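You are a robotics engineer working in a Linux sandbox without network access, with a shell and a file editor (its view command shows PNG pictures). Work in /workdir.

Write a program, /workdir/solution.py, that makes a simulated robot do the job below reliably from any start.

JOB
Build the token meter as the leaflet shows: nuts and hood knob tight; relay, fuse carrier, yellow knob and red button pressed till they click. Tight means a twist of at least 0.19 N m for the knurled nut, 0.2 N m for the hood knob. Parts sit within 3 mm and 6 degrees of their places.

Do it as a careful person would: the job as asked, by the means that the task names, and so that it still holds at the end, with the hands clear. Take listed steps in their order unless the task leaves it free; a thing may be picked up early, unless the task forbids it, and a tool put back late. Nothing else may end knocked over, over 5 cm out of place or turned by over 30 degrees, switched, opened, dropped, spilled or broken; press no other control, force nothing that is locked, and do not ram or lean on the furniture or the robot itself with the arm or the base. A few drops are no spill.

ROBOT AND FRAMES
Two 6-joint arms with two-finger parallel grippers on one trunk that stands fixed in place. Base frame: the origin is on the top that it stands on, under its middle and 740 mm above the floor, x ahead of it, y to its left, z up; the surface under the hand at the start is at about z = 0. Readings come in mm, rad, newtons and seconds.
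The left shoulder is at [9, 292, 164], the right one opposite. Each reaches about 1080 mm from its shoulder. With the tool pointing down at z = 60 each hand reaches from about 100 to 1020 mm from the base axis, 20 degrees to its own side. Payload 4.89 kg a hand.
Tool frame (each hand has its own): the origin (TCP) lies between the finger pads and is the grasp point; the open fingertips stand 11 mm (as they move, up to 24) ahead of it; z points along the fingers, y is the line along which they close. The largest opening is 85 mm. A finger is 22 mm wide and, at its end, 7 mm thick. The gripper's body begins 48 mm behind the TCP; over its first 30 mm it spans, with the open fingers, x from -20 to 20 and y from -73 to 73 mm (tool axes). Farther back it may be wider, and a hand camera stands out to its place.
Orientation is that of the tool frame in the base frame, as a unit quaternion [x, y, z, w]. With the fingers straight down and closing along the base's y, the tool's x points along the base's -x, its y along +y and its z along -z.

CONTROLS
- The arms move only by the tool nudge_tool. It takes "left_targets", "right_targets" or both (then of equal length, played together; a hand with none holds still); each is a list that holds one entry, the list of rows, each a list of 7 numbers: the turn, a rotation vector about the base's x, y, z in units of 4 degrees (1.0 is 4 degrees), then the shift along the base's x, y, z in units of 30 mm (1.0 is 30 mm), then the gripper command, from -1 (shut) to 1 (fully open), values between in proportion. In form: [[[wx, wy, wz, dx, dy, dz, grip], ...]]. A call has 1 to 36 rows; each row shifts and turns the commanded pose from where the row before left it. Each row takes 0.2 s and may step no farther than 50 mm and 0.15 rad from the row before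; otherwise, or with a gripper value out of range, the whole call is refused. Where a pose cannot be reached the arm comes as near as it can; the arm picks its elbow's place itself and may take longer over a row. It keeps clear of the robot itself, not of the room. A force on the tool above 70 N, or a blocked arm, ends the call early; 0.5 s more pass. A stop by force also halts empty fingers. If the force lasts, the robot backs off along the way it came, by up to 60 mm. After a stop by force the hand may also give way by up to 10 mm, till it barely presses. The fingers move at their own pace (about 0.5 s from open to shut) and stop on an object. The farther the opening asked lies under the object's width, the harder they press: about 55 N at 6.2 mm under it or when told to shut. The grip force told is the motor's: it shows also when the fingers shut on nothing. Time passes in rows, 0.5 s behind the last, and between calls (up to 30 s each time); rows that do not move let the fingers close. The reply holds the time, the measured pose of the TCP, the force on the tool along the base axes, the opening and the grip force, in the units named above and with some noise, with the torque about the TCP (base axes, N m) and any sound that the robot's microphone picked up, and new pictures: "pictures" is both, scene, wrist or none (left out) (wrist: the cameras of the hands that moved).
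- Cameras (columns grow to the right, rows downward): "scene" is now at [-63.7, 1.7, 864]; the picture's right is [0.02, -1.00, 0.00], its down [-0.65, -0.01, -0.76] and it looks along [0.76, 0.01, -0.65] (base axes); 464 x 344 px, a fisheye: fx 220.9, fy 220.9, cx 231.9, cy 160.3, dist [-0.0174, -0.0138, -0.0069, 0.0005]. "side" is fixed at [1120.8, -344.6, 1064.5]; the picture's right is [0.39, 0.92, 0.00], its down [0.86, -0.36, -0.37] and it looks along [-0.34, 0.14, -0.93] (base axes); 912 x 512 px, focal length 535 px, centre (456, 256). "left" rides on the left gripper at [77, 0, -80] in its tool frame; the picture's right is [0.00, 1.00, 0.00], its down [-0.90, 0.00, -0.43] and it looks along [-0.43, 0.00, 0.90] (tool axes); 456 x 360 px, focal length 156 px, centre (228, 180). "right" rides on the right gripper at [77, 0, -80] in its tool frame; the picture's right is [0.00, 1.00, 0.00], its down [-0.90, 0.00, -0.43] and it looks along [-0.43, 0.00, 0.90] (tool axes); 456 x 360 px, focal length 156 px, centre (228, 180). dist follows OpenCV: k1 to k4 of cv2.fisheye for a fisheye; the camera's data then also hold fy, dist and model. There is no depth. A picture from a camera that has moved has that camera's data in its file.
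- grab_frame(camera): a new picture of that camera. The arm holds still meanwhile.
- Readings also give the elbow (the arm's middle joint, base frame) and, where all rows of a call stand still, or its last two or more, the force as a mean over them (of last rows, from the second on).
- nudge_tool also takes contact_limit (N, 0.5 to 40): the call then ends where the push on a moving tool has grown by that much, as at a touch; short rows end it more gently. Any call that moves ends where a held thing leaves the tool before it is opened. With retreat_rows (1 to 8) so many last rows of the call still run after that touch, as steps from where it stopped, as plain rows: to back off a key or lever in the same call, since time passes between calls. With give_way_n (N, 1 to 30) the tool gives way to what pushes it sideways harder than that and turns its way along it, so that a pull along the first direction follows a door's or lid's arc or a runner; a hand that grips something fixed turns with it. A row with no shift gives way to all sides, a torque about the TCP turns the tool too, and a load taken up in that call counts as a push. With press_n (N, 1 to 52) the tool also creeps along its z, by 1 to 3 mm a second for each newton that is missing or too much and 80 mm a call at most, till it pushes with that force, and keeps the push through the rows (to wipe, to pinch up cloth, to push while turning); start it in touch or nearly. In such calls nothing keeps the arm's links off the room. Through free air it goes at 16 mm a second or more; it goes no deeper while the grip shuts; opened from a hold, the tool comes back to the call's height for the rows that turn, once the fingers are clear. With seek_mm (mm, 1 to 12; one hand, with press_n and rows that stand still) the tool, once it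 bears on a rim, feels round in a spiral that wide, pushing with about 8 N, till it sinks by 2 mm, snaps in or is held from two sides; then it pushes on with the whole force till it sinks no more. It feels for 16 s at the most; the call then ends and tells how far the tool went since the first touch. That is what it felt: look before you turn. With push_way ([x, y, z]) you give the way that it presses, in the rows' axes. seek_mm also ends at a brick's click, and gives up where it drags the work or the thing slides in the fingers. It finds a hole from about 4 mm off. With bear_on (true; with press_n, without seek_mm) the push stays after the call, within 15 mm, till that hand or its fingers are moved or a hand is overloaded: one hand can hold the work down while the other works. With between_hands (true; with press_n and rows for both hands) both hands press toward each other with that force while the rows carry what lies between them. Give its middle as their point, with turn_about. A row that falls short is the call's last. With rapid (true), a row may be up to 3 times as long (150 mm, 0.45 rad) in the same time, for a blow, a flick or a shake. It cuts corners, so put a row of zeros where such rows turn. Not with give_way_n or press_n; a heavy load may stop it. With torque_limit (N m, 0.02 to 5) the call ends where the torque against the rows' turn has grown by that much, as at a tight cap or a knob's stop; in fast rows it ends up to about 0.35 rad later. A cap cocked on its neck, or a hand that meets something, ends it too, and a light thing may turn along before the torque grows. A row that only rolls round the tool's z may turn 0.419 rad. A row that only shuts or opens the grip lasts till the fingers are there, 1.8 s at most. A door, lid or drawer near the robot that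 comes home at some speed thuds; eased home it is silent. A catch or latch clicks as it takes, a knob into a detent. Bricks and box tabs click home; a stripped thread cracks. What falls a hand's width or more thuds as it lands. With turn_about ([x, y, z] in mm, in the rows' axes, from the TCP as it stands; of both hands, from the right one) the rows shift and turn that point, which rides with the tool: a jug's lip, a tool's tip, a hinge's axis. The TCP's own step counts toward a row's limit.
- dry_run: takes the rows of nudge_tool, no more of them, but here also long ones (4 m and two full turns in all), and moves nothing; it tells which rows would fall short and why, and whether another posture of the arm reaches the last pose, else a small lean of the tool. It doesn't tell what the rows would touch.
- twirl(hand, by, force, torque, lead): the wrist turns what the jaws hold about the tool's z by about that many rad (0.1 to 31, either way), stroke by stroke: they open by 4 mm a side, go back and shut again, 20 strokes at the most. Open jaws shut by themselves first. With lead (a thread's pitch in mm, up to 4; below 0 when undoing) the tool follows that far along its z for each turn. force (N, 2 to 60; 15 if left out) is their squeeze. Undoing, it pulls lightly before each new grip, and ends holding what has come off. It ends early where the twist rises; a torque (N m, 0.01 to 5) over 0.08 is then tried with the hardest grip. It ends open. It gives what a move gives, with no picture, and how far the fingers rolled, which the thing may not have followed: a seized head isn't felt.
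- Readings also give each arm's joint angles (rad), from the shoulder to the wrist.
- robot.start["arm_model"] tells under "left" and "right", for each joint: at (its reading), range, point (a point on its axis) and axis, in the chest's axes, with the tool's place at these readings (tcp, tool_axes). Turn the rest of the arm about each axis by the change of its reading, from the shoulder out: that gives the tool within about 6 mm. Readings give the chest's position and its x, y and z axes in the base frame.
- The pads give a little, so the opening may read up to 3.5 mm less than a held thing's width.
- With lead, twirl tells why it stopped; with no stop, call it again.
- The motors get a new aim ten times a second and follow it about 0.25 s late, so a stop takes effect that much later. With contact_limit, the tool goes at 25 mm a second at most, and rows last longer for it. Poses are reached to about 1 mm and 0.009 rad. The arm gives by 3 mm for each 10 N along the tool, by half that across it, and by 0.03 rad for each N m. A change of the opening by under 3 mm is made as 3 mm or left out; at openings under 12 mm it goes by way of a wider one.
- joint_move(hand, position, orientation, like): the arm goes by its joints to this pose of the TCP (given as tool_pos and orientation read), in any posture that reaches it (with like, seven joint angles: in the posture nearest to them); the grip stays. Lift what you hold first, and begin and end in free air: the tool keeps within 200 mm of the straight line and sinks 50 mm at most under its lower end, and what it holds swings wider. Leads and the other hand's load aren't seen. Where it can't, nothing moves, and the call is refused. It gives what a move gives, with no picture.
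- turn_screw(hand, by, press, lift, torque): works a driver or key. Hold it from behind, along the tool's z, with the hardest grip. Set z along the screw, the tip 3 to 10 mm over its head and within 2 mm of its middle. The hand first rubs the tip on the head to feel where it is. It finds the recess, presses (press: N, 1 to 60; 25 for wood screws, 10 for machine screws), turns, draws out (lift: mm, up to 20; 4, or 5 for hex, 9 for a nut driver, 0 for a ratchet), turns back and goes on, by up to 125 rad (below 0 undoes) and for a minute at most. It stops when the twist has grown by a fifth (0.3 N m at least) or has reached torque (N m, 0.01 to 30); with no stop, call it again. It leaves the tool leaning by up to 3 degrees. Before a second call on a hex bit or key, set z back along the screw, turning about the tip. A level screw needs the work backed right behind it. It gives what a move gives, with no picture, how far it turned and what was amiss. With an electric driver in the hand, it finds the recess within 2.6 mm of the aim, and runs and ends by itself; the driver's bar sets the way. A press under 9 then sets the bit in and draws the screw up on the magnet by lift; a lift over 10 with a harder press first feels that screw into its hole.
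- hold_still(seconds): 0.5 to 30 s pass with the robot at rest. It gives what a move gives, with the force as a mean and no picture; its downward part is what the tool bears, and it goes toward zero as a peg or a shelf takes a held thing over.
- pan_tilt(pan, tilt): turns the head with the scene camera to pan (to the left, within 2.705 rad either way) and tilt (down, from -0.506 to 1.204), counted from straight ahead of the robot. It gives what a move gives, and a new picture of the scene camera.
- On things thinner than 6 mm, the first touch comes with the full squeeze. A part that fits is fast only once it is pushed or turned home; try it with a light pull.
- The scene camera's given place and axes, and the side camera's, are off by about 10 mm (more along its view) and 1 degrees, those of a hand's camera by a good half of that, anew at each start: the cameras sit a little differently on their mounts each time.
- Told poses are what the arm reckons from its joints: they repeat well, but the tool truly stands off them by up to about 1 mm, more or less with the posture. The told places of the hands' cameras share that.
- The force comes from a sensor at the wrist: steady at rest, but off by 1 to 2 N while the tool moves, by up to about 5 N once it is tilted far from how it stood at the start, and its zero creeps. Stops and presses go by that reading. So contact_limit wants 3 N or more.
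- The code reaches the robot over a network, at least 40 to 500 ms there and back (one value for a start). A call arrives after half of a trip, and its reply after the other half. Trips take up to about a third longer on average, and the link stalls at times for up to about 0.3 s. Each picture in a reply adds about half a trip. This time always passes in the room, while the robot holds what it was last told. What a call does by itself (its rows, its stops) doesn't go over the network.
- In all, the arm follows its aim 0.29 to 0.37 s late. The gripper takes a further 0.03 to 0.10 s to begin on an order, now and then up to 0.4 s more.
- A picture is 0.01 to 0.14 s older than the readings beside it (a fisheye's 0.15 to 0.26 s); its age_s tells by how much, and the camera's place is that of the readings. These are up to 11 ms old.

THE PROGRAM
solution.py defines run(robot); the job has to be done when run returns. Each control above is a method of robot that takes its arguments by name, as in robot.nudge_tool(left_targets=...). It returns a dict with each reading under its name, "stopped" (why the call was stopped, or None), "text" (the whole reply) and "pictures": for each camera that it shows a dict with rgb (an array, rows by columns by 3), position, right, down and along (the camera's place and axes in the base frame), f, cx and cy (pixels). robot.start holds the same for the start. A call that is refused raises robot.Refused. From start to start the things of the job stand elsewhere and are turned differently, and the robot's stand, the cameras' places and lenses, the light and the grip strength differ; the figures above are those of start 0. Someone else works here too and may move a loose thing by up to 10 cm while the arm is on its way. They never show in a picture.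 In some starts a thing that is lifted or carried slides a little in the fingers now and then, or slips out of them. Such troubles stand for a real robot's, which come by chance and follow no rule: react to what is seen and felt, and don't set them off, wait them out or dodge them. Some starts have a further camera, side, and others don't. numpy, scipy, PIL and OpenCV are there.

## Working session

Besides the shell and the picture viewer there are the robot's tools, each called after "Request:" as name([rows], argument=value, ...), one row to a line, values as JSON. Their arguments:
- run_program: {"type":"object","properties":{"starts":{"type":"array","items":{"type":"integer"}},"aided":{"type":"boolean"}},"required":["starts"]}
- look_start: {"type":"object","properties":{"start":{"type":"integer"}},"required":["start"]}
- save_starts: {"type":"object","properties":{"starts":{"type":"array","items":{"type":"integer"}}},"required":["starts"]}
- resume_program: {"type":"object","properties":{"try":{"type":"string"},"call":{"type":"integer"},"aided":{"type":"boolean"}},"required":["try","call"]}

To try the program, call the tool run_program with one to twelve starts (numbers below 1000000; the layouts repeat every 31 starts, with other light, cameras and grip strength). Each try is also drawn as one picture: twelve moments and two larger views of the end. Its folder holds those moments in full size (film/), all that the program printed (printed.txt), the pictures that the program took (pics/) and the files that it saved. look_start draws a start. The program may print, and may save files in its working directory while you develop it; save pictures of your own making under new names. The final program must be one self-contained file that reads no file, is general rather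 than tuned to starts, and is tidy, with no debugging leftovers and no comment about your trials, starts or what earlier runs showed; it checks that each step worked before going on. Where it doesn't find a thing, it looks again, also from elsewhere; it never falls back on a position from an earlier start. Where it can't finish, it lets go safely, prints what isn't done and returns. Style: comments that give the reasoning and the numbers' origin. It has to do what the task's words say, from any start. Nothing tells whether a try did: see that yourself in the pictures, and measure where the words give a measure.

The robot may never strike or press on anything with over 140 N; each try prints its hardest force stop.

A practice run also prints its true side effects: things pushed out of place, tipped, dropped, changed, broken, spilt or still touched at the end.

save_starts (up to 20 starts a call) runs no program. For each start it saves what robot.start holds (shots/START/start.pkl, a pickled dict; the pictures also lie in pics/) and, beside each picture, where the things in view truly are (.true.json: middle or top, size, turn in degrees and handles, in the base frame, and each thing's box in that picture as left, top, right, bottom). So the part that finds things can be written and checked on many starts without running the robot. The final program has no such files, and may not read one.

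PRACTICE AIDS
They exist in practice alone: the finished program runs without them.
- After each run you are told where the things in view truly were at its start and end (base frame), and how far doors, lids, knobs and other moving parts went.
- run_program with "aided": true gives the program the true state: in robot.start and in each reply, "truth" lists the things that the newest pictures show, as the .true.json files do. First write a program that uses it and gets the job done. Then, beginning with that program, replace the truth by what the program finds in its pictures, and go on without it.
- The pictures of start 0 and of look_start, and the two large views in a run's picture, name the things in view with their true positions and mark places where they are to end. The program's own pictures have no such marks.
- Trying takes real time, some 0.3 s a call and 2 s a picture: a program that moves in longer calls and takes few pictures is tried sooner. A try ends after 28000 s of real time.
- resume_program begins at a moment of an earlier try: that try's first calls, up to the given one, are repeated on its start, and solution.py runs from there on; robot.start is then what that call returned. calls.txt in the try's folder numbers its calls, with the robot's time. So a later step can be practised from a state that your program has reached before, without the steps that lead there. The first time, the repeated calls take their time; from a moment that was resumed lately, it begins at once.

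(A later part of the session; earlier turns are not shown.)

```bash
cd /workdir && cat src/m8_job.py dev/aided.py dev/hooks.py dev/d1.py dev/surv.py build.py
```

```text
# ---------------------------------------------------------------- the job

PARKED = {'left': shift(500, 450, 380) @ DOWN, 'right': shift(560, -600, 340) @ DOWN}
CAMERA = shift(77, 0, -80)


def overlooks(point, height, headings=(0, 40, -40, 180)):
    """Tool poses from which the camera sees the point from about that high, the steepest first."""
    for lean, heading in itertools.product((0, 10, 20, 30, 40), headings):
        back = height * math.tan(math.radians(7 + lean))
        yield (flat(*point[:2], heading) @ shift(-back, 0, height) @ turn('y', -lean) @ DOWN
               @ inv(CAMERA))


class Job:
    def __init__(self, robot):
        self.robot = robot
        self.hands = {side: Hand(robot, side) for side in SIDES}
        self.bench = Bench()

    def use(self, side):
        """That hand, once the other one is out of its way."""
        for other in self.hands.values():
            if other.side != side and apart(other.aim, PARKED[other.side])[0] > 5:
                other.travel(PARKED[other.side], self.bench.room())
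        return self.hands[side]

    def look(self, hand, tools, *without):
        """Takes a picture from the first of these poses that has room."""
        room = self.bench.room(*without)
        for tool in tools:
            if clearance(hand.side, tool, hand.opening, room, hand.load)[0] > 2 * CLEAR:
                return hand.look(tool, room)
        raise Trouble(f'the {hand.side} hand has no room for a look')

    def close_look(self, hand, tool):
        """Looks at what lies between the fingers of that pose, as squarely as there is room for."""
        return self.look(hand, (tool @ shift(-aside, 0, -back) for back in (50, 75, 100, 140)
                                for aside in (65, 40, 20, 0)))

    def pick(self, thing, grasp):
        hand, bench, kind = self.use(grasp.side), self.bench, thing.kind
        hand.opening = 85.0
        first = self.close_look(hand, thing.pose @ grasp.tool)
        keep('close', first, kind=kind.name, pose=thing.pose)  #D
        thing.pose, share = bench.refine(thing, [first])
        if share < 0.3:
            raise Trouble(f'the {kind.name} is not where it was')
        hand.opening = min(grasp.gap + 20, 85)
        second = hand.look(shift(z=40) @ thing.pose @ grasp.tool, bench.room())
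        keep('above', second, kind=kind.name, pose=thing.pose)  #D
        thing.pose, share = bench.refine(thing, [first, second], (3, 2, 1.5, 1.5))
        goal = thing.pose @ grasp.tool
        hand.opening = grasp.gap
        hand.settle(shift(z=40) @ goal)
        if hand.lower(goal[2, 3]) and hand.tool[2, 3] > goal[2, 3] + 1.5:
            hand.rise(40)
            raise Trouble(f'the fingers met something over the {kind.name}')
        hand.grip(grasp.width - 8)
        if not -4.5 < hand.gap - grasp.width < 2:
            hand.grip(grasp.gap)
            hand.rise(40)
            raise Trouble(f'the fingers closed to {hand.gap} mm on the {kind.name}')
        held = inv(hand.tool) @ thing.pose
        note('held', six(grasp.tool @ held))  #D
        # The pads square and centre the part across their faces.
        wanted = inv(grasp.tool)
        wanted[[0, 2], 3] = held[[0, 2], 3]
        hand.load = [(wanted, kind.bulk)]
        hand.rise(40, 5)
        return hand

    def look_at_load(self, hand, thing, tool):
        """Carries the part over that pose and measures how it sits in the fingers."""
        view = self.look(hand, (shift(z=z) @ tool for z in range(12, 120, 8)), thing)
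        held = hand.load[0][0]
        centre = view.tool @ shift(z=fingertip(view.gap) - 8)
        x, share = align(lambda x: [(view, thing.kind.shape, nudged(centre, x) @ inv(centre)
                                     @ view.tool @ held, [(view.tool, view.fingers)])],
                         (2, 0.3, 2, 0.3, 2, 0.3), (6, 4, 3, 2, 1.5, 1.5))
        note('in hand', thing.kind.name, x, share)  #D
        down = view.tool[2, :3] * -1
        y, share2 = align(lambda x: [(view, thing.kind.shape, shift(z=-x[0]) @ view.tool @ held, [(view.tool, view.fingers)])], (3,), (8, 6, 4, 3, 2, 1.5, 1.5))
        note('   sunk', y, share2)  #D
        if y[0] > 1.5:
            hand.load = [(inv(view.tool) @ shift(z=-y[0]) @ view.tool @ held, thing.kind.bulk)]
        thing.pose = view.tool @ hand.load[0][0]
        keep('held', view, kind=thing.kind.name, pose=thing.pose, nominal=view.tool @ held)  #D
        return view

    def release(self, hand, thing, width, height=40):
        thing.pose = hand.tool @ hand.load[0][0]
        hand.grip(width + 7)
        hand.load = []
        hand.rise(height, 5)

    def set_down(self, hand, thing, grasp, spot):
        self.look_at_load(hand, thing, spot @ grasp.tool)
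        goal = spot @ inv(hand.load[0][0])
        hand.lower(goal[2, 3] - 3, 4)
        note('set down', hand.tool[2, 3] - goal[2, 3])  #D
        self.release(hand, thing, grasp.width)
        thing.pose = shift(*(thing.pose - spot)[:2, 3]) @ spot

    def insert(self, hand, thing, grasp, end, step):
        bench = self.bench
        place = inv(bench.plate.pose) @ end
        view = self.look_at_load(hand, thing, shift(z=step.entry) @ end @ grasp.tool)
        if thing.kind is not HOOD:
            bench.refine_meter(view)
        goal = bench.plate.pose @ place @ inv(hand.load[0][0])
        hand.settle(shift(z=step.entry + 4) @ goal, 5)
        hand.lower(goal[2, 3] - 4)
        note('lowered', (hand.tool - goal)[:3, 3])  #D
        if hand.tool[2, 3] - goal[2, 3] > step.engaged + 1.5:
            hand.send([hand.aim] * 3, press_n=8, seek_mm=3)
            note('sought', (hand.tool - goal)[:3, 3], apart(hand.tool, goal)[1])  #D
            hand.move(pose(hand.tool[:3, 3] + (0, 0, 1), goal[:3, :3]))
            hand.lower(goal[2, 3] - 4)
            note('lowered again', (hand.tool - goal)[:3, 3])  #D
        if step.finish == 'click':
            hand.send([hand.aim] * 10, press_n=50)
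            note('pressed', (hand.tool - goal)[:3, 3])  #D
            hand.rise(hand.force[2] / 3, 3)
            note('eased', (hand.tool - goal)[:3, 3])  #D
        if step.finish == 'screw':
            for _ in range(4):
                hand.read(self.robot.twirl(hand=hand.side, by=25, force=20, torque=0.3, lead=1.0), True)
                note('twirled', (hand.tool - goal)[:3, 3])  #D
                if hand.reply['stopped']:
                    break
        self.release(hand, thing, grasp.width, max(40, 95 - hand.tool[2, 3]))
        thing.pose, thing.fitted = bench.plate.pose @ place, True
        hand.opening = 85.0
        view = self.close_look(hand, goal)
        if thing.kind is not HOOD:
            bench.refine_meter(view)
        T, screens = thing.pose, bench.screens(view, thing)
        x, share = align(lambda x: [(view, thing.kind.shape, nudged(T, x), screens)],
                         (2, 2, 0.1, 0.1, 0.1, 2), (4, 3, 2, 1.5, 1.5))
        thing.pose = nudged(T, x)
        note('fitted', thing.kind.name, x, share, [(t['centre'], t['yaw'], t['tilt']) for t in self.robot.truth if TK.get(t['name']) is thing.kind])  #D
        keep('fitted', view, kind=thing.kind.name, pose=thing.pose, plate=bench.plate.pose)  #D

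    def do(self, step):
        bench = self.bench
        thing = next(t for t in bench.things if t.kind is step.kind and not t.fitted)
        fits = list(fitting_choices(step.kind, bench.plate.pose @ step.place,
                                    bench.room(*bench.things)))
        for _ in range(6):
            try:
                grasp, end, final = next(Transfers(thing, fits, bench.room(thing)).options())
                note('plan', thing.kind.name, grasp.side, grasp.lean, grasp.width, final, six(thing.pose), six(end))  #D
                hand = self.use(grasp.side)
                hand.opening = 85.0
                view = self.look(hand, overlooks(thing.pose[:3, 3], 260))
                keep('high', view, kind=thing.kind.name, pose=thing.pose)  #D
                if self.update(view):
                    continue
                self.pick(thing, grasp)
                if final:
                    return self.insert(hand, thing, grasp, end, step)
                self.set_down(hand, thing, grasp, end)
            except Trouble as trouble:
                note('TROUBLE', trouble)  #D
                if hand.load:
                    raise
        raise Trouble('too many tries')
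TK={'cash cup':CUP,'fuse carrier':FUSE,'gauge rail':RAIL,'hood knob':HOOD_KNOB,'knurled nut':NUT,'meter hood':HOOD,'minutes knob':MINUTES_KNOB,'relay':RELAY,'return button':BUTTON,'round magnet':MAGNET,'timer board':BOARD,'token track':TRACK,'track cover':COVER,'transformer':TRANSFORMER}
KINDS_BY_NAME={k.name:k for k in [*TK.values(),PLATE,LEAFLET]}
def _update(self, view):
    changed=False
    for t in self.robot.truth or []:
        k=TK.get(t['name'])
        if k is None: continue
        c=np.array(t['centre']); mid=lambda th: apply(th.pose,(0,0,k.size[2]/2))
        same=[th for th in self.bench.things if th.kind is k]
        th=min(same,key=lambda th:np.linalg.norm(mid(th)-c))
        if np.linalg.norm(mid(th)-c)>3 and not th.fitted:
            note('MOVED',t,mid(th)); changed=True
            th.pose=flat(c[0],c[1],t['yaw'])@(resting(k,turn('y',-90)) if t['tilt']>45 else np.eye(4))
    return changed
Job.update=_update
def dump(job,k):
    st=dict(k=k,calls=CALLS[0],things=[(t.kind.name,t.pose,t.fitted) for t in job.bench.things],leaflet=job.bench.leaflet.pose,hands={s:(h.mount,h.aim,h.opening) for s,h in job.hands.items()})
    with open('state.pkl','ab') as f: pickle.dump(st,f)
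def restore(job,st):
    b=job.bench; b.things=[Thing(KINDS_BY_NAME[n],np.array(T),f) for n,T,f in st['things']]; b.plate=b.things[0]; b.leaflet=Thing(LEAFLET,np.array(st['leaflet']))
    for s,(m,a,o) in st['hands'].items(): h=job.hands[s]; h.mount,h.opening=np.array(m),o
    CALLS[0]=st['calls']; return st['k']
def run(robot):
    robot=Spy(robot); job=Job(robot); b=job.bench; k0=0
    if 'STATE' in globals(): k0=restore(job,STATE)
    else:
        key=tuple(round(x) for x in robot.start['right_tool_pos'][:2]); s,leaf,plate,W=WORLD[key]
        b.leaflet=Thing(LEAFLET,np.array(leaf)@shift(-98,0,0)); b.plate=Thing(PLATE,np.array(plate),True)
        b.things=[b.plate]+[Thing(KINDS_BY_NAME[n],np.array(T)) for n,T in W]
        for t in b.things:
            if globals().get('FLIP') and t.kind in (RELAY,FUSE): t.pose=t.pose@shift(z=t.kind.size[2])@turn('x',180)
        for h in job.hands.values():
            v=View(h); h.opening=40; h.rise(400-h.tool[2,3],30,pictures='wrist'); calibrate_on_fingers(h,[v,View(h)]); h.opening=85
        h=job.use('right'); pv=[job.look(h,overlooks(b.plate.pose[:3,3],z,(az,))) for az,z in((0,260),(90,190),(-90,190),(150,220))]
        P=b.plate.pose
        x,q=align(lambda x:[(v,PLATE.shape,as_seen(v,x[:6],P@flat(*x[6:])),[(v.tool,v.fingers)]) for v in pv],[2,2,2,.4,.4,.4,5,5,2],(4,3,2,1.5,1.5))
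        h.mount=nudged(h.mount,x[:6]); b.plate.pose=P@flat(*x[6:]); note('plate',x,q)
    for k in globals().get('ONLY',range(k0,globals().get('LAST',len(STEPS)))):
        dump(job,k); note('STEP',k,STEPS[k].kind.name)
        try: job.do(STEPS[k])
        except Exception as e:
            note(traceback.format_exc()); print('step',k,repr(e)[:70])
            if 'left the tool' not in str(e): return
            h=[h for h in job.hands.values() if h.load][0]; h.load=[]; h.opening=85; at=h.tool[:3,3].copy(); h.rise(60)
            for z,az in ((260,(0,)),(190,(90,40,0)),(190,(-90,-40,0))):
                try:
                    v=job.look(h,overlooks(at,z,az)); keep('dropped',v,kind=STEPS[k].kind.name,pose=np.eye(4),truth=robot.truth)
                    note('DROPPED',at,[t for t in robot.truth if TK.get(t['name']) is STEPS[k].kind])
                except Trouble as e: note(e)
            th=next(t for t in b.things if t.kind is STEPS[k].kind and not t.fitted); th.fitted=True
            for t in robot.truth:
                if TK.get(t['name']) is th.kind: th.pose=flat(*t['centre'][:2],t['yaw'],t['foot_top_z'][0])
    dump(job,k+1)


# ---- DEV HOOKS
import pickle, time as _time, traceback, base64, zlib
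np.set_printoptions(precision=2, suppress=True, linewidth=200)
_LOG = []
CALLS = [0]
VIEWS = []
def note(*a):
    with open('log.txt', 'a') as f:
        print(f'[{CALLS[0]}]', *[round(float(x), 2) if isinstance(x, (float, np.floating)) else x for x in a], file=f)
def six(T): return np.r_[T[:3, 3], Rotation.from_matrix(T[:3, :3]).as_rotvec(degrees=True)]
def keep(tag, view, **more):
    ok, png = cv2.imencode('.png', view.rgb.astype(np.uint8))
    with open('views.pkl', 'ab') as f:
        pickle.dump(dict(tag=tag, call=CALLS[0], png=png, told=view.told, mount=view.hand.mount, tool=view.tool, gap=view.gap, side=view.hand.side, f=view.focal, **more), f)
class Spy:
    def __init__(self, robot): self._r = robot; self.start = robot.start; self.Refused = robot.Refused; self.truth = robot.start.get('truth')
    def __getattr__(self, name):
        fn = getattr(self._r, name)
        def call(**kw):
            r = fn(**kw); CALLS[0] += 1
            if r.get('truth'): self.truth = r['truth']
            side = kw.get('hand') or ('left' if 'left_targets' in kw else 'right')
            opts = {k: v for k, v in kw.items() if 'targets' not in k}
            rows = kw.get(side + '_targets')
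            with open('text.txt', 'a') as f: print(f'[{CALLS[0]}]', name, opts, r['text'], file=f)
            if side + '_tool_pos' in r:
                sounds = [l for l in r['text'].split('\n') if 'heard' in l or 'first touch' in l or 'rolled' in l]
                note('   ', name[:5], side[0], len(rows[0]) if rows else '', opts or '', 't', r['time_s'], r[side + '_tool_pos'], 'F', r[side + '_ft_force'], 'gap', r[side + '_finger_gap'], r[side + '_grip_force'], (r['stopped'] or '').split(': ',1)[-1].split(';')[0], sounds or '')
            return r
        return call
from surv import *
AREA=((440,1030),(-760,400))
ORDER=[HOOD,PLATE,TRACK,CUP,BOARD,COVER,TRANSFORMER,RELAY,FUSE,HOOD_KNOB,MINUTES_KNOB,NUT,NUT,RAIL,BUTTON,MAGNET]
for s in map(int,sys.argv[1:]):
    H,V,W,plate,leaf=calibrated(s); W=W+[Thing(PLATE,plate)]; t0=time.time()
    b=Bench(); rest=np.eye(4)
    def find(kind,views,others,area,rest,reaches):
        S=Search(kind,views,others); R=[]
        for T,c in S.candidates(area,[rest]):
            level,r=stance(kind,T)
            for yaw in ((0,180) if kind.turns==(0,) and kind is not LEAFLET else (0,90) if kind in (RELAY,FUSE) else (0,)):
                T2,q=b.refine(Thing(kind,level@turn('z',yaw)@r),views,reaches); R.append((T2,S.contrast(T2)[0],q))
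        return sorted(R,key=lambda r:-r[1]-r[2])
    R=find(LEAFLET,[V['leaf'],V['startright'],V['startleft']],[],((300,700),(-600,200)),rest,(6,4,3,2,1.5))
    b.leaflet=Thing(LEAFLET,R[0][0])
    print(s,'leaf',np.array([r[1:] for r in R]).ravel(),change(leaf,R[0][0])[[0,1,5]],round(time.time()-t0,1))
    if os.environ.get('LEAF'): continue
    views=[V[k] for k in ['R0','R1','R2','R3','L0','L1']]; line=[]; t0=time.time()
    for kind in ORDER:
        rest=resting(kind,turn('y',-90)) if kind in (RELAY,FUSE) else np.eye(4)
        R=find(kind,views,[b.leaflet,*b.things],AREA,rest,(3,2,1.5))
        if not R: line.append(kind.name+' NONE'); continue
        T,c,q=R[0]; b.things.append(Thing(kind,T))
        mid=lambda T:apply(T,(0,0,kind.size[2]/2))
        tr=min((t for t in W if t.kind is kind),key=lambda t:np.linalg.norm(mid(t.pose)-mid(T)))
        a=(yaw_of(stance(kind,T)[0])-yaw_of(stance(kind,tr.pose)[0])+90)%360-90 if kind.turns!=ROUND else 0
        if kind.turns==(0,180) and kind not in (RELAY,FUSE): a=(a+90)%180-90
        d=np.linalg.norm(mid(tr.pose)-mid(T)); bad=d>4.5 or 8<abs(a) and not (kind in (RELAY,FUSE) and abs(a)>172)
        o=max([r for r in R if apart(r[0],T)[0]>20+max(kind.size)/2],key=lambda r:r[1]+r[2],default=(0,0,0))
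        line.append(f"{kind.name[:4]}{kind.name[-1]} {c*100:.0f}+{q*100:.0f}/{o[1]*100:.0f}+{o[2]*100:.0f}"+(f' <<d{d:.0f} a{a:.0f}>>' if bad else ''))
    print('   ',' '.join(line),round(time.time()-t0))
# cache: calibrated survey views + refined true things for run 011
from c1 import *
import os
def calibrated(s):
    H,V=load(s); W,plate,leaf=true_world(s); f=f'/workdir/dev/cache_{s}.pkl'
    if os.path.exists(f):
        m,plate,poses=pickle.load(open(f,'rb'))
        for k in H: H[k].mount=m[k]
        for t,T in zip(W,poses): t.pose=T
    else:
        calibrate_on_fingers(H['right'],[V['startright'],V['leaf']]); calibrate_on_fingers(H['left'],[V['startleft'],V['fingerL']])
        pv=[V[f'P{k}'] for k in range(7)]; h=H['right']; best=[]
        for dx,dy in itertools.product((-6,0,6),(-6,0,6)):
            p=shift(dx,dy)@plate
            x,q=align(lambda x:[(v,PLATE.shape,p@flat(*x),[(v.tool,v.fingers)]) for v in pv[:1]],[8,8,3],(6,4,2)); best.append((q,p@flat(*x)))
        plate=max(best,key=lambda b:b[0])[1]
        x,q=align(lambda x:[(v,PLATE.shape,as_seen(v,x[:6],plate@flat(*x[6:9])),[(v.tool,v.fingers)]) for v in pv],[8,8,12,.6,.6,.6,5,5,2],(4,3,2,1.5,1.5)); h.mount=nudged(h.mount,x[:6]); plate=plate@flat(*x[6:9])
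        print(s,q,six(plate))
        pickle.dump(({k:H[k].mount for k in H},plate,[t.pose for t in W]),open(f,'wb'))
    return H,V,W,plate,leaf
if __name__=='__main__':
    for s in range(12): calibrated(s)
import glob,sys,re
mode=sys.argv[1]
src=''.join(open(f).read() for f in sorted(glob.glob('/workdir/src/m*.py')))
if mode=='final':
    src=''.join(l for l in src.splitlines(True) if not l.rstrip().endswith('#D'))
else:
    src+=open('/workdir/dev/hooks.py').read()
    for f in sys.argv[2:]: src+='\n'+open('/workdir/dev/'+f).read()
compile(src,'solution.py','exec')
open('/workdir/solution.py','w').write(src)
print(len(src.splitlines()),'lines')
```

View /workdir/start0/pics/000_scene.png

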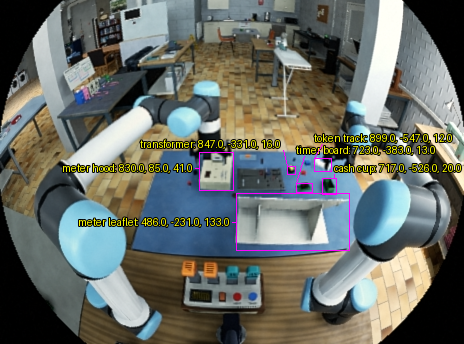

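View /workdir/start0/pics/000_side.png

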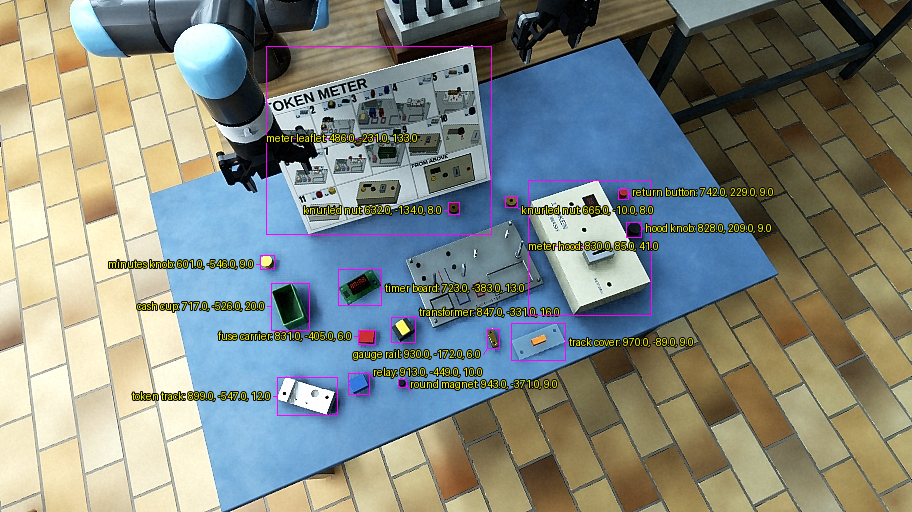

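View /workdir/pics/leaf.png

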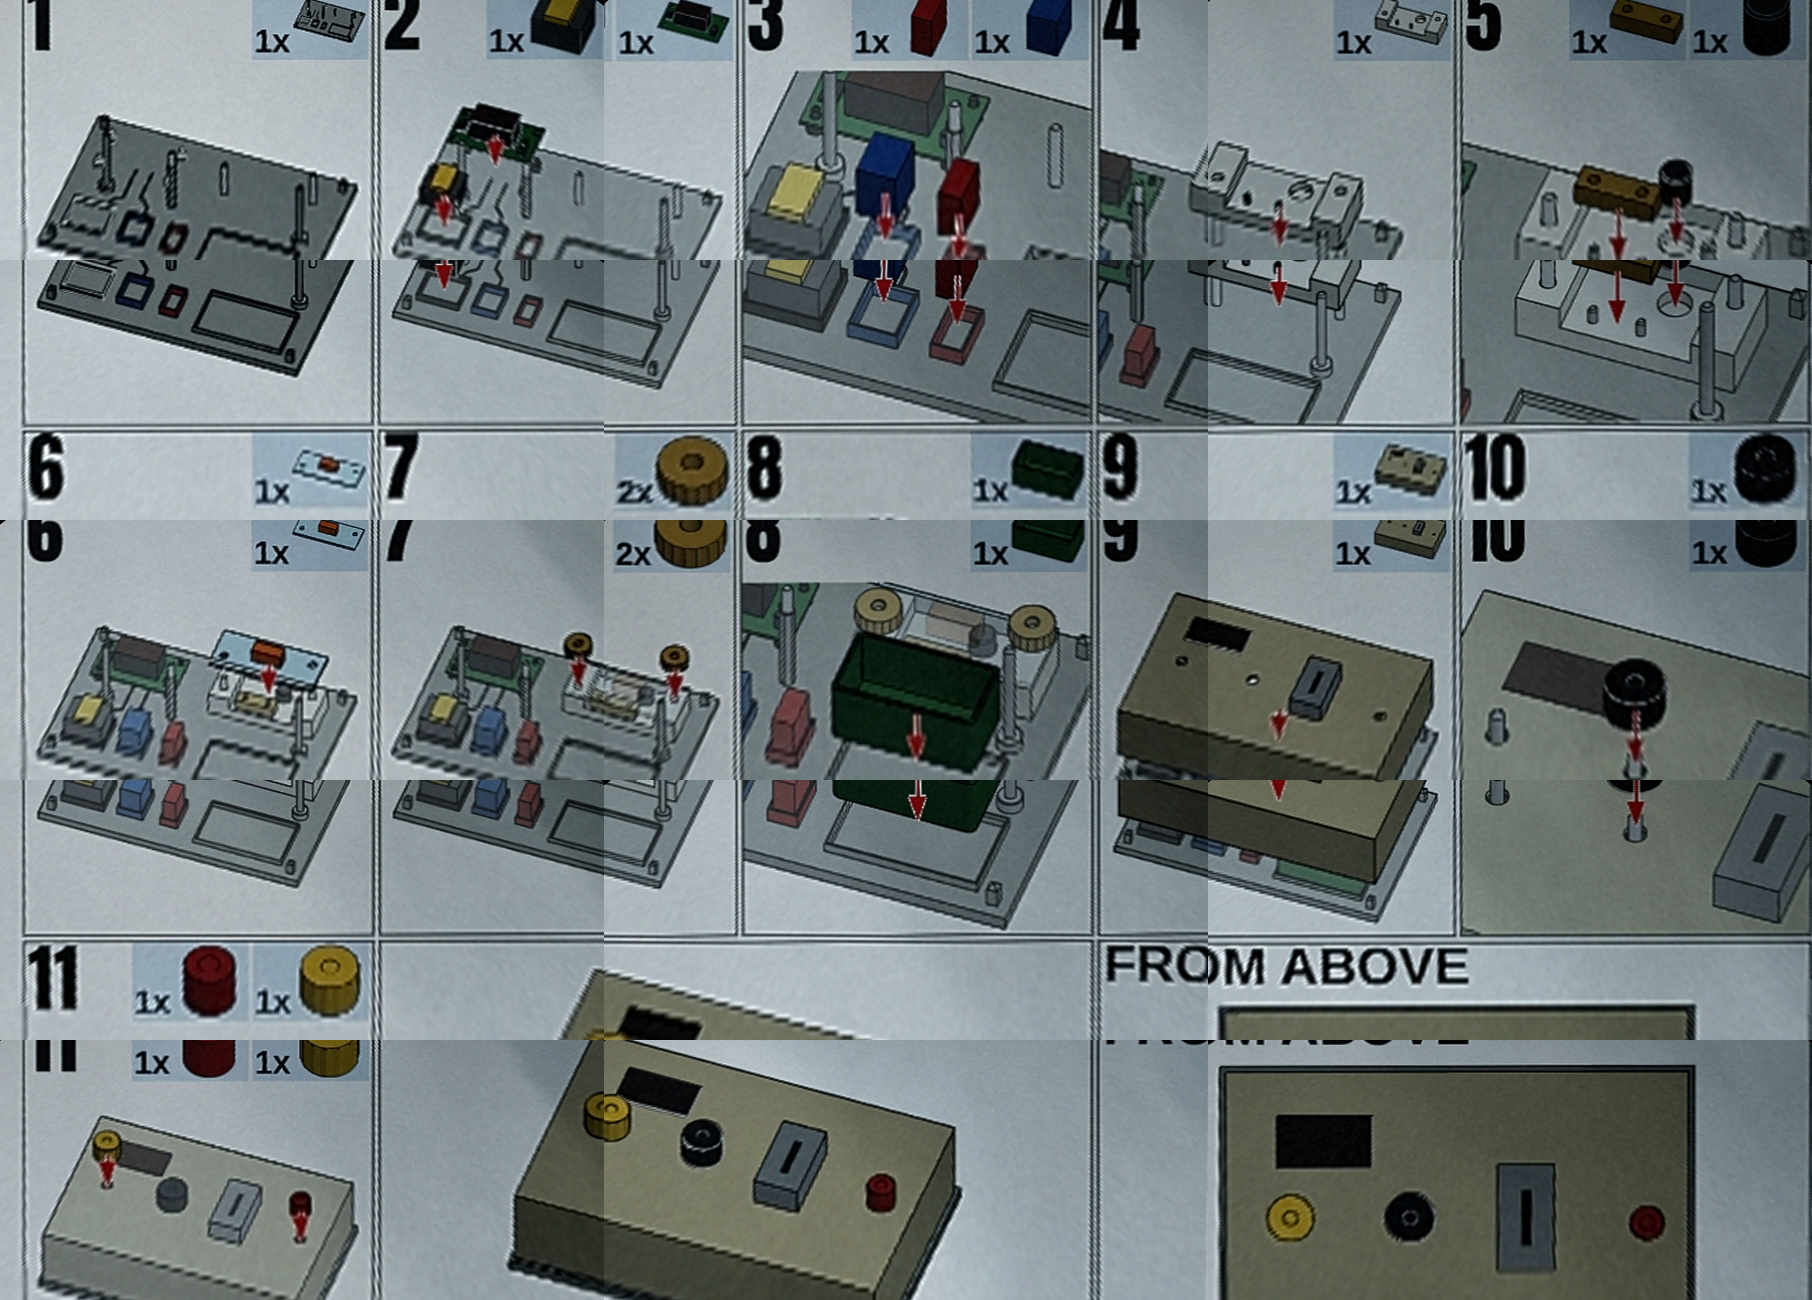

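```bash
cd /workdir && cat dev/lib.py dev/c1.py dev/sv.py dev/e8.py dev/bv.py dev/bv2.py dev/crops.py; ls runs | tr '\n' ' '; du -sh runs; df -h /workdir | tail -1
```

```text
import glob,pickle,time,sys
sys.path.insert(0,'/workdir/dev')
for f in sorted(glob.glob('/workdir/src/m*.py')): exec(compile(open(f).read(),f,'exec'))
from truth import things
np.set_printoptions(precision=2,suppress=True,linewidth=170)
KIND={'cash cup':CUP,'fuse carrier':FUSE,'gauge rail':RAIL,'hood knob':HOOD_KNOB,'knurled nut':NUT,'meter hood':HOOD,'minutes knob':MINUTES_KNOB,'relay':RELAY,'return button':BUTTON,'round magnet':MAGNET,'timer board':BOARD,'token track':TRACK,'track cover':COVER,'transformer':TRANSFORMER}
PL=pickle.load(open('/workdir/dev/plates.pkl','rb'))
def true_world(s):
    s%=31; out=[];leaf=None
    for t in things(s):
        x,y,z=t['centre']
        if 'leaflet' in t['name']: leaf=flat(x,y,t['yaw']-90); continue
        k=KIND[t['name']]; T=flat(x,y,t['yaw'])
        if t['tilt']: T=T@resting(k,turn('y',-90))
        out.append(Thing(k,T))
    plate=flat(785,min((-150,-200,-250),key=lambda y:abs(y-PL[s][1])),90)
    return out,plate,leaf
def six(T): return np.r_[T[:3,3],Rotation.from_matrix(T[:3,:3]).as_rotvec(degrees=True)]
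VERBOSE=[False]
def note(*a):
    if VERBOSE[0]: print(*[round(float(x),2) if isinstance(x,(float,np.floating)) else x for x in a])
def keep(*a,**k): pass
from lib import *
from crops import sheet,gam
class FH:
    def __init__(s,side): s.side=side; s.mount=np.eye(4)
def mkview(h,d):
    h.reply={'pictures':{h.side:d}}; h.tool=d['tool']; h.gap=d['gap']; return View(h)
def load(s):
    L=pickle.load(open(f'/workdir/runs/011_start{s}/log.pkl','rb')); H={k:FH(k) for k in SIDES}
    return H,{k:mkview(H[d['side']],d) for k,d in L.items()}
def six(T): return np.r_[T[:3,3],Rotation.from_matrix(T[:3,:3]).as_rotvec(degrees=True)]
def overlay(view,shape,T,screens=(),size=450,pad=10,g=0.7):
    P,uv,n=view.edge_points(shape,T,screens)
    if len(uv)==0: return np.zeros((size,size,3),np.uint8)
    off,st=edge_offsets(view.rgb,uv,n,1.5)
    lo=np.maximum(uv.min(0)-pad,0).astype(int);hi=np.minimum(uv.max(0)+pad,(456,360)).astype(int); s=size/max(hi-lo)
    im=gam(cv2.resize(view.rgb[lo[1]:hi[1],lo[0]:hi[0]].astype(np.uint8),None,fx=s,fy=s,interpolation=cv2.INTER_CUBIC),g).copy()
    for p,o,g in zip(uv,off,st):
        q=((p-lo)*s*16-8).astype(int)
        cv2.circle(im,tuple(q.tolist()),14,(255,0,255) if g<.25 else (0,255,0) if abs(o)<0.6 else (255,0,0),-1,cv2.LINE_AA,4)
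    return im[:size,:size]
if __name__=='__main__':
  for s in range(12):
    H,V=load(s); h=H['right']; W,plate,leaf=true_world(s)
    def seen(view,x,T): c=view.camera; return c@inv(nudged(c,x))@T
    fv=[V['startright'],V['leaf']]
    t0=time.time()
    # coarse
    best=[]
    for c in itertools.product((-6,0,6),(-6,0,6),(-12,0,12)):
        h.mount=shift(*c)
        x,q=align(lambda x:[(v,pad_edges(v.gap),seen(v,x,v.tool),()) for v in fv],[8,8,12,.1,.1,.1],(6,4,2))
        best.append((q,nudged(h.mount,x)))
    best.sort(key=lambda b:-b[0]); h.mount=best[0][1]
    x,q=align(lambda x:[(v,pad_edges(v.gap),seen(v,x,v.tool),()) for v in fv],[8,8,12,.6,.6,.6],(2,1.5,1.5)); h.mount=nudged(h.mount,x)
    print(s,'fing',six(h.mount),round(q,2),sum(b[0]>best[0][0]-.03 for b in best),round(time.time()-t0,1))
    pv=[V[f'P{k}'] for k in range(7)]
    # plate pose
    best=[]
    for dx,dy in itertools.product((-6,0,6),(-6,0,6)):
        p=shift(dx,dy)@plate
        x,q=align(lambda x:[(v,PLATE.shape,p@flat(*x),[(v.tool,v.fingers)]) for v in pv[:1]],[8,8,3],(6,4,2)); best.append((q,p@flat(*x)))
    plate=max(best,key=lambda b:b[0])[1]
    x,q=align(lambda x:[(v,PLATE.shape,seen(v,x[:6],plate@flat(*x[6:9])),[(v.tool,v.fingers)]) for v in pv],[8,8,12,.6,.6,.6,5,5,2],(4,3,2,1.5,1.5)); h.mount=nudged(h.mount,x[:6]); plate=plate@flat(*x[6:9])
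    print(s,'plat',six(h.mount),round(q,2),six(plate),round(time.time()-t0,1))
    print('   per view',*[align(lambda x:[(v,PLATE.shape,plate@flat(*x),[(v.tool,v.fingers)])],[2,2,1,2],(1.5,1.5))[0] for v in pv])
from c1 import *
KN={k.name:k for k in [*KIND.values(),PLATE,LEAFLET]}
def views(run):
    out=[]; f=open(f'/workdir/runs/{run}/views.pkl','rb')
    while True:
        try: d=pickle.load(f)
        except EOFError: break
        v=View.__new__(View); v.rgb=cv2.imdecode(d['png'],1).astype(np.float32); v.focal=d['f']; v.centre=np.array([228.,180.]); v.told=d['told']
        v.hand=FH(d['side']); v.hand.mount=d['mount']; v.tool=d['tool']; v.gap=d['gap']; v.fingers=hand_shape(v.gap); v.d=d; out.append(v)
    return out
if __name__=='__main__':
    ims=[]
    for r in sys.argv[2:]:
      for v in views(r):
        if v.d['tag'] in sys.argv[1].split(','):
            im=overlay(v,KN[v.d['kind']].shape,v.d['pose'],[(v.tool,v.fingers)],300,14).copy()
            cv2.putText(im,f"{v.d['call']} {v.d['tag']}",(2,12),0,.45,(255,255,0)); ims.append(im)
    sheet(ims,6)
def closeups(point, heading):
    for distance, aside, lean in itertools.product((55, 70, 90, 120), (0, 20, -20, 40, -40), (35, 45, 25, 10)):
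        yield (flat(*point[:2], heading + aside, point[2]) @ turn('y', -40) @ shift(z=distance) @ turn('y', 40 - lean) @ DOWN @ inv(CAMERA))
def _do(self, step):
    b=self.bench
    for thing in [t for t in b.things if t.kind is step.kind]:
        mid=apply(thing.pose,(0,0,thing.kind.size[2]/2)); ax=math.degrees(math.atan2(thing.pose[1,2],thing.pose[0,2]))
        hand=self.use('right' if mid[1]<0 else 'left'); hand.opening=85
        for h in (ax,ax+180):
            try: keep('bevel',self.look(hand,closeups(mid,h)),kind=thing.kind.name,pose=thing.pose)
            except Trouble as e: note(e)
Job.do=_do
ONLY=(2,3)
from sv import *
ims=[]
for s in (0,1,5,8,10):
    V=[v for v in views(f'018_start{s}')]
    for v in V[:4]:
        k=KN[v.d['kind']]; T=v.d['pose']; c=v.project(apply(T,(0,0,15))); 
        lo=np.clip(c-75,0,(456-150,360-150)).astype(int); im=cv2.resize(v.rgb[lo[1]:lo[1]+150,lo[0]:lo[0]+150].astype(np.uint8),None,fx=2.4,fy=2.4,interpolation=cv2.INTER_CUBIC)
        f=((v.project(apply(T,(0,0,-8)))-lo)*2.4).astype(int); cv2.circle(im,tuple(f.tolist()),3,(255,255,0),-1); ims.append(im)
sheet(ims,5)
from sv import *
def edge_width(view, a, b):
    """Over how many pixels the colour changes across the edge from a to b."""
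    pixels = view.project(np.linspace(a, b, 40)[6:-6])
    normal = unit(pixels[-1] - pixels[0])[::-1] * (1, -1)
    reach = 2 + 1.8 * view.focal / np.linalg.norm(view.camera[:3, 3] - (a + b) / 2)
    profile = sample(view.rgb, pixels[:, None] + np.arange(-reach, reach, 0.5)[:, None] * normal).mean(0)
    slope = np.maximum(np.linalg.norm(profile[2:] - profile[:-2], axis=1) - 1, 0)
    return slope.sum() / 2 / max(slope.max(), 1), slope.max()
def creases(view,kind,T):
    x,y,z=kind.size; eye=apply(inv(T),view.camera[:3,3]); out=[]; ref=[]
    for a,b in np.array(box_lines(box(0,0,x,y,0,z)),float):
        mid=(a+b)/2; normals=np.diag(np.sign(mid-(0,0,z/2)))[a==b]; facing=normals@unit(eye-mid)
        A,B=apply(T,[a,b])
        if not view.shows(np.array([A*.8+B*.2,A*.2+B*.8]),[(view.tool,view.fingers)]).all(): continue
        if a[2]!=b[2]:
            if facing.max()>0.2 and min(A[2],B[2])+max(A[2],B[2])>5: ref.append(edge_width(view,A,B))
        elif facing.min()>0.2: out.append(('foot' if a[2]==0 else 'top',*edge_width(view,A,B),facing.min()))
    return out,ref
b=Bench()
for r in sys.argv[1:]:
    for v in views(r):
        if v.d['kind'] not in('relay','fuse carrier') or v.d['tag'] not in('bevel','above'): continue
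        k=KN[v.d['kind']]; T,q=b.refine(Thing(k,v.d['pose']),[v],(12,8,5,3,2,1.5)); out,ref=creases(v,k,T)
        ref=[w for w,m in ref if m>12]
        if out and ref: print(r[-2:],k.name[:4],'lying' if T[2,2]<.5 else 'stand',f'd{np.linalg.norm(v.camera[:3,3]-apply(T,(0,0,15))):.0f} q{q:.2f} ref',np.round(ref,1),*[f'{e} w{w:.1f} m{m:.0f} f{f:.1f} R{w/np.min(ref):.2f}' for e,w,m,f in out])
import sys,pickle; sys.path.insert(0,'/workdir/dev')
from cam import *
def crop(c,P,rad,out=360):
    # virtual camera turned toward P, rad mm half width
    P=np.asarray(P,float); a=P-c['position']; D=np.linalg.norm(a); a/=D
    r=np.cross(c['down'],a); r/=np.linalg.norm(r); d=np.cross(a,r)
    return rect(c,P-r*rad-d*rad,r,d,2*rad,2*rad,out/2/rad)[:out,:out]
def sheet(ims,cols,f='/workdir/pics/m.png'):
    h=max(i.shape[0] for i in ims);w=max(i.shape[1] for i in ims)
    W=np.zeros((h*((len(ims)+cols-1)//cols),w*cols,3),np.uint8)
    for k,i in enumerate(ims): W[(k//cols)*h:(k//cols)*h+i.shape[0],(k%cols)*w:(k%cols)*w+i.shape[1]]=i
    cv2.imwrite(f,W[:,:,::-1])
def gam(im,g=0.7): return (255*(im/255.)**g).astype(np.uint8)
from scipy.spatial.transform import Rotation as Rot
def fix(v,x):
    C=np.stack([v['right'],v['down'],v['along']],1); o=v['position']+C@np.asarray(x[:3]); C=C@Rot.from_rotvec(np.asarray(x[3:6])/100).as_matrix()
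    return dict(v,position=o,right=C[:,0],down=C[:,1],along=C[:,2])
def top(c,centre,yaw,z,w,h,s,grid=10,g=0.75):
    a=np.radians(yaw); ex=np.array([np.cos(a),np.sin(a),0]); ey=np.array([-np.sin(a),np.cos(a),0])
    im=gam(rect(c,np.r_[centre[:2],z]-ex*w/2+ey*h/2,ex,-ey,w,h,s),g).copy()
    for x in range(-int(w/2//grid)*grid,int(w/2)+1,grid):
        for y in range(-int(h/2//grid)*grid,int(h/2)+1,grid):
            cv2.circle(im,(int((x+w/2)*s),int((h/2-y)*s)),2 if (x%50==0 and y%50==0) else 1,(255,0,255),-1)
    return im
002_start1 004_start0 005_start0 006_start0 007_start0 008_start0 009_start0 009_start11 009_start16 009_start23 010_start0 010_start5 011_start0 011_start1 011_start10 011_start11 011_start2 011_start3 011_start4 011_start5 011_start6 011_start7 011_start8 011_start9 012_start0 012_start3 013_start3 014_start3 015_start3 016_start0 016_start1 016_start10 016_start11 016_start12 016_start2 016_start4 016_start5 016_start6 016_start7 016_start8 016_start9 017_start0 017_start2 018_start0 018_start1 018_start10 018_start5 018_start8 1.3G	runs
/dev/vda        252G  2.9G   79G   4% /
```

```bash
cd /workdir && cat > dev/s16.py <<'E'
import re,glob,collections
D=collections.defaultdict(list)
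for f in sorted(glob.glob('/workdir/runs/016_start*/log.txt')):
    k=None;cur=None
    for l in open(f):
        m=re.search(r'STEP (\d+) (.*)',l)
        if m: k=m.group(1)+' '+m.group(2)
        m=re.search(r'\] (lowered again|lowered|sought) \[(.*?)\]',l)
        if m:
            v=[float(x) for x in m.group(2).split()]
            if m.group(1)=='lowered': cur=['%.1f,%.1f,%.1f'%tuple(v)]; D[k].append(cur)
            elif m.group(1)=='lowered again': cur.append('%.1f,%.1f,%.1f'%tuple(v))
for k,v in D.items(): print(k,' | '.join('>'.join(c) for c in v))
E
python3 dev/s16.py
```

```text
0 transformer 0.2,0.7,6.4>1.3,0.6,-0.0 | 0.1,0.1,-0.5 | 0.4,0.2,-0.4 | 0.3,0.2,-1.0 | -0.2,-0.2,-0.7 | -0.1,0.3,7.3>-0.3,6.0,-0.7 | -0.2,0.4,0.1 | -0.6,-0.2,-0.2 | -0.2,-0.2,-0.6 | -0.6,-0.1,7.3>-4.5,1.4,7.6 | 0.1,-0.1,-0.8 | 0.3,0.4,0.3
1 timer board 0.5,0.2,-0.7 | 0.7,0.1,-0.5 | 0.4,-0.3,-0.0 | -0.0,0.1,-1.1 | 0.6,0.3,0.0 | -0.7,0.4,6.3>-1.6,0.6,-0.1 | -0.1,0.1,0.3 | 0.3,-0.3,-0.6 | 0.7,0.3,7.6>-0.0,-2.6,7.8 | 0.7,-0.6,-0.1 | 0.2,0.2,0.1
2 relay 0.5,0.6,7.0 | 0.7,-0.2,7.0 | 0.1,-0.1,7.4 | -0.2,0.0,7.4 | 0.6,0.1,7.9 | 0.2,-0.4,7.0 | 0.1,-0.0,6.9 | 0.2,-0.6,7.1 | -0.5,0.4,8.4 | 0.5,-0.3,8.2 | -0.4,0.6,8.1
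3 fuse carrier 0.1,0.3,7.6 | 0.0,-0.5,6.6 | 0.7,-0.4,7.2 | 0.2,0.5,6.7 | 0.6,-0.2,6.6 | 0.4,0.5,6.4 | 0.8,-0.1,7.1 | 0.1,-0.4,5.1 | -0.2,-0.8,5.5 | 1.0,-0.5,6.3 | 0.2,0.2,7.3
4 token track -0.3,0.2,-0.8 | 0.8,0.5,0.6 | -0.2,0.1,-0.1 | -0.7,0.6,0.1 | 0.1,0.4,0.4 | -0.1,-0.3,0.1 | 0.2,-0.6,37.9>-1.7,-0.4,-1.6 | 0.3,0.3,-0.8 | 0.8,-0.7,-0.1 | 0.6,0.9,-1.0
5 magnet 0.3,0.0,-0.7 | 0.3,0.5,6.2>1.6,1.2,-1.1 | 0.1,-0.5,5.9>-1.1,0.3,-1.0 | -0.3,0.3,-5.0 | 0.1,0.0,6.3>-0.1,1.5,-0.5 | 0.4,0.6,-0.3 | 0.0,-0.3,6.5>-0.1,0.6,-0.4 | 0.2,0.4,6.2>-1.9,-0.6,-1.1 | 0.3,0.3,-0.7 | 0.4,-0.3,6.6>2.8,-1.0,4.6 | -0.2,-0.6,-1.9
6 gauge rail 0.4,-0.2,-0.6 | -0.1,-0.1,7.3>0.6,-0.5,-0.8 | 0.3,0.1,-0.6 | -0.5,1.0,-3.9 | 0.1,-0.1,-0.5 | 0.2,0.0,-0.7 | 0.5,-0.6,-0.6 | 0.1,-0.2,5.6>-1.3,-0.7,-1.0 | -0.1,0.4,-0.1 | 0.8,0.1,6.0>2.2,0.6,-0.7 | 0.5,-0.1,-0.4
7 track cover 0.4,-0.3,-0.4 | 0.0,0.2,15.4>1.4,0.5,-0.6 | -0.1,-0.3,-0.2 | 0.2,0.2,-4.8 | 0.4,0.4,0.0 | -0.1,0.2,-0.2 | 0.3,0.1,0.4 | -0.1,0.4,-0.3 | -0.2,-0.4,-0.1 | -0.2,-0.1,15.4>1.9,0.1,1.9 | -0.1,0.2,3.0>0.8,1.6,1.8
8 knurled nut -0.6,0.4,5.0 | 0.7,0.3,4.8 | -0.3,-0.2,5.3 | -0.1,0.3,5.2 | -0.6,0.1,5.1 | 0.5,-0.3,11.7>-1.5,0.5,5.8 | 0.4,-0.3,5.6 | -0.5,-0.6,5.7 | 0.4,-0.6,5.5 | 0.8,-0.1,5.0 | 0.2,0.5,5.6
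9 knurled nut 0.2,-0.2,10.2>-3.4,-1.5,4.9 | 0.1,-0.4,11.0>0.8,-0.1,4.9 | -0.0,-0.3,5.1 | 0.8,0.1,4.9 | -0.5,0.5,4.8 | 0.5,0.4,11.7>-1.1,-1.1,5.6 | 0.2,0.0,5.1 | 0.1,-0.0,4.7 | -0.1,-0.8,5.4 | 0.4,0.5,4.9 | 0.0,0.5,5.1
10 cash cup 0.3,0.6,-3.9 | 1.0,0.8,2.4>1.7,2.6,-2.4 | -0.1,-0.3,-1.1 | -0.3,-0.0,-1.9 | 0.2,0.1,-1.1 | 0.2,-0.1,-1.9 | 0.7,-0.4,2.8>2.0,0.9,-2.2 | 0.4,0.1,-2.3 | 0.5,0.2,-1.9 | 0.7,0.1,3.9>2.0,0.5,-2.0 | -0.1,-0.0,9.1>0.8,1.5,9.3
11 hood 0.2,-0.2,-0.9 | 0.7,-0.0,0.3 | -0.3,0.1,0.1 | -0.3,0.2,-0.2 | 0.3,0.6,-0.9 | 0.2,-0.0,-1.1 | -0.4,0.3,0.5 | -0.2,-0.2,0.0 | 0.0,0.3,-0.3 | 5.2,-6.5,36.6>5.2,-6.8,34.9
12 hood knob 0.6,-0.2,4.7 | 0.3,0.1,5.8 | -0.2,0.8,5.3 | 0.0,0.1,9.6>-0.9,0.3,4.6 | -0.5,0.4,5.6 | 1.2,1.0,5.5 | -0.3,0.7,5.2 | 0.4,0.1,5.4 | 0.6,0.3,5.2 | 1.9,-0.3,23.1>2.8,-1.4,22.9
13 red button 0.3,0.2,10.7>-1.5,-1.0,-1.0 | 0.7,-0.3,-0.4 | 0.2,0.7,-2.0 | -0.0,0.1,-0.6 | 0.2,0.4,11.0>-1.8,1.2,-0.5 | -0.1,-0.2,-0.8 | -0.3,-0.0,-0.3 | 0.4,0.3,-0.1 | -0.1,-0.4,-0.2
14 yellow knob -0.1,-0.2,6.8 | 0.3,-0.1,0.4 | 0.5,0.1,-1.0 | -0.1,0.3,0.6 | 0.1,-0.1,-0.4 | 0.9,-0.6,6.8 | 0.4,-0.1,0.8 | -0.1,-0.7,-3.7 | -2.0,-0.3,-2.0
```

```bash
cd /workdir && grep -h -A45 'STEP 5 ' runs/016_start0/log.txt | cut -c1-230 | head -48; sed -n 1,30p runs/016_start0/text.txt | cut -c1-300 | head -24
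```

```text
[126] STEP 5 magnet
[126] plan magnet right -10 14 False [ 943. -371.    0.    0.    0.    0.] [ 910. -250.    0.    0.    0.    0.]
[127]     nudge r 22 {'pictures': 'wrist'} t 371.2 [953.5, -372.2, 194.3] F [0.1, 0.4, -0.4] gap 85.2 0.1  
[128]     nudge r 5 {'pictures': 'wrist'} t 373.1 [951.5, -372.3, 85.6] F [0.9, 0.8, 0.1] gap 85.2 0.0  
[128] refine magnet [-0.3   0.12  0.   -0.12] 0.8
[129]     nudge r 2 {'pictures': 'wrist'} t 375.1 [940.2, -372.1, 73.5] F [1.2, 0.7, -0.5] gap 44.4 0.0  
[129] refine magnet [ 0.09 -0.23  0.01 -0.18] 0.82
[130]     nudge r 1  t 376.4 [940.2, -372.2, 73.4] F [1.5, 1.0, -0.8] gap 23.6 0.1  
[131]     nudge r 1  t 377.5 [940.2, -371.2, 73.4] F [0.9, 0.5, -0.4] gap 23.6 0.0  
[131] settle 1 [ 0.28 -0.09 -0.41] 0.38
[132]     nudge r 20 {'contact_limit': 5} t 382.3 [940.2, -371.2, 33.8] F [1.0, 0.5, 0.2] gap 23.6 0.0  
[133]     nudge r 2  t 383.7 [940.2, -371.2, 33.8] F [0.8, 0.6, 0.0] gap 14.0 40.0  
[133] held [-0.4   0.23  0.    0.25  0.21 -0.2 ]
[134]     nudge r 8  t 386.2 [940.1, -371.4, 73.4] F [0.5, 0.3, -0.2] gap 14.0 39.6  
[135]     nudge r 17 {'pictures': 'wrist'} t 390.4 [907.6, -250.7, 45.2] F [1.0, 0.4, -0.3] gap 14.0 39.0  
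[135] in hand magnet [-3.1  -0.26  3.33  0.06 -2.04 -0.01] 0.67
[135]    sunk [-0.19] 0.35
[136]     nudge r 8 {'contact_limit': 4} t 393.0 [907.6, -250.6, 33.8] F [0.0, 0.4, 1.0] gap 14.0 40.0 the force on the tool changed by as much as was asked 
[136] set down -0.19
[137]     nudge r 2  t 394.4 [907.6, -250.6, 33.8] F [0.0, 0.4, 0.1] gap 21.6 0.1  
[138]     nudge r 8  t 396.9 [907.9, -250.8, 73.8] F [0.4, 1.1, -0.2] gap 21.6 0.1  
[138] plan magnet right 0 14 True [ 910.05 -250.46    0.      0.      0.      0.  ] [738.26 -82.77  13.44   0.     0.    89.08]
[139]     nudge r 5 {'pictures': 'wrist'} t 398.7 [920.6, -251.2, 194.1] F [1.1, 0.3, -0.4] gap 85.2 0.0  
[140]     nudge r 5 {'pictures': 'wrist'} t 400.6 [910.1, -250.9, 82.9] F [0.6, 0.1, -0.1] gap 85.2 0.0  
[140] refine magnet [ 0.38 -0.62  0.   -0.1 ] 0.83
[141]     nudge r 2 {'pictures': 'wrist'} t 402.0 [910.3, -252.0, 72.7] F [0.3, 0.4, 0.1] gap 44.4 0.1  
[141] refine magnet [ 0.08  0.06  0.01 -0.24] 0.83
[142]     nudge r 1  t 403.3 [910.2, -252.0, 72.7] F [0.5, 0.4, 0.1] gap 24.4 0.0  
[143]     nudge r 1  t 404.3 [911.3, -250.9, 72.5] F [0.3, 0.3, 0.3] gap 24.4 0.0  
[144]     nudge r 1  t 405.4 [910.1, -251.1, 72.6] F [0.8, 0.8, 0.0] gap 24.4 0.0  
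[144] settle 2 [-0.42 -0.08 -0.14] 0.27
[145]     nudge r 20 {'contact_limit': 5} t 410.2 [910.0, -250.7, 32.6] F [0.7, -0.3, -0.3] gap 24.4 0.0  
[146]     nudge r 2  t 411.6 [910.0, -250.7, 32.7] F [1.0, -0.3, -0.2] gap 14.0 33.4  
[146] held [ 0.58 -0.32  0.04 -0.   -0.11  0.25]
[147]     nudge r 8  t 414.0 [910.1, -250.6, 72.7] F [0.7, 0.4, -0.4] gap 14.0 33.3  
[148]     nudge r 26 {'pictures': 'wrist'} t 420.1 [738.0, -82.6, 64.7] F [-0.2, 0.7, 0.4] gap 14.0 33.2  
[148] in hand magnet [-3.   -0.08  3.15  0.01 -3.08  0.  ] 0.85
[148]    sunk [-0.05] 0.56
[148] meter [-0.33 -0.21  0.06  0.16] 0.77 [ 784.38 -150.85    0.61    0.      0.     89.14]
[149]     nudge r 2  t 421.5 [737.6, -83.6, 57.0] F [-0.4, 1.5, -0.3] gap 14.0 33.2  
[150]     nudge r 1  t 422.5 [738.9, -83.6, 58.1] F [-0.2, 1.1, 0.2] gap 14.0 33.4  
[150] settle 1 [0.51 0.13 0.55] 0.24
[151]     nudge r 8 {'contact_limit': 5} t 425.1 [738.7, -83.7, 45.9] F [0.5, -0.1, 0.2] gap 14.0 33.3 the force on the tool changed by as much as was asked 
[151] lowered [ 0.31  0.03 -0.65]
[152]     nudge r 2  t 426.6 [738.8, -83.6, 46.3] F [0.2, 0.4, 1.3] gap 20.8 0.1  
[153]     nudge r 10  t 429.4 [738.7, -83.5, 94.5] F [1.1, 0.9, 0.3] gap 20.4 0.0  
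[1] nudge_tool {'pictures': 'wrist'} time_s: 1.8
left_tool_pos: [555.6, 78.8, 328.3]
left_orientation: [0.0, 1.0, 0.0, -0.001]
left_ft_force: [0.3, -0.2, 0.0]
left_moment: [0.03, 0.05, 0.0]
left_finger_gap: 85.2
left_grip_force: 0.0
left_joint angles: [0.379, 0.225, 0.0, 1.367, 1.59, 1.571, 0.377]
left_elbow: [146.0, 378.0, 578.0]
right_tool_pos: [588.3, -435.2, 399.6]
right_orientation: [0.0, 1.0, 0.0, 0.0]
right_ft_force: [0.7, -0.4, -0.3]
right_moment: [0.06, 0.11, -0.03]
right_finger_gap: 40.0
right_grip_force: 0.1
right_joint angles: [-0.286, 0.054, 0.0, 1.381, 1.433, 1.571, -0.286]
right_elbow: [83.9, -419.9, 588.0]
right joints allow a turn about the tool's z of: [3.316, -2.618]
chest position: [0.0, -0.1, 163.9]
chest axes: [[1.0, 0.0, 0.0], [0.0, 1.0, 0.0], [0.0, 0.0, 1.0]]
head pan, tilt: [0.017, 0.703]
[2] nudge_tool {'pictures': 'wrist'} time_s: 5.3
left_tool_pos: [555.4, 78.9, 400.2]
left_orientation: [0.0, 1.0, 0.0, 0.0]
```

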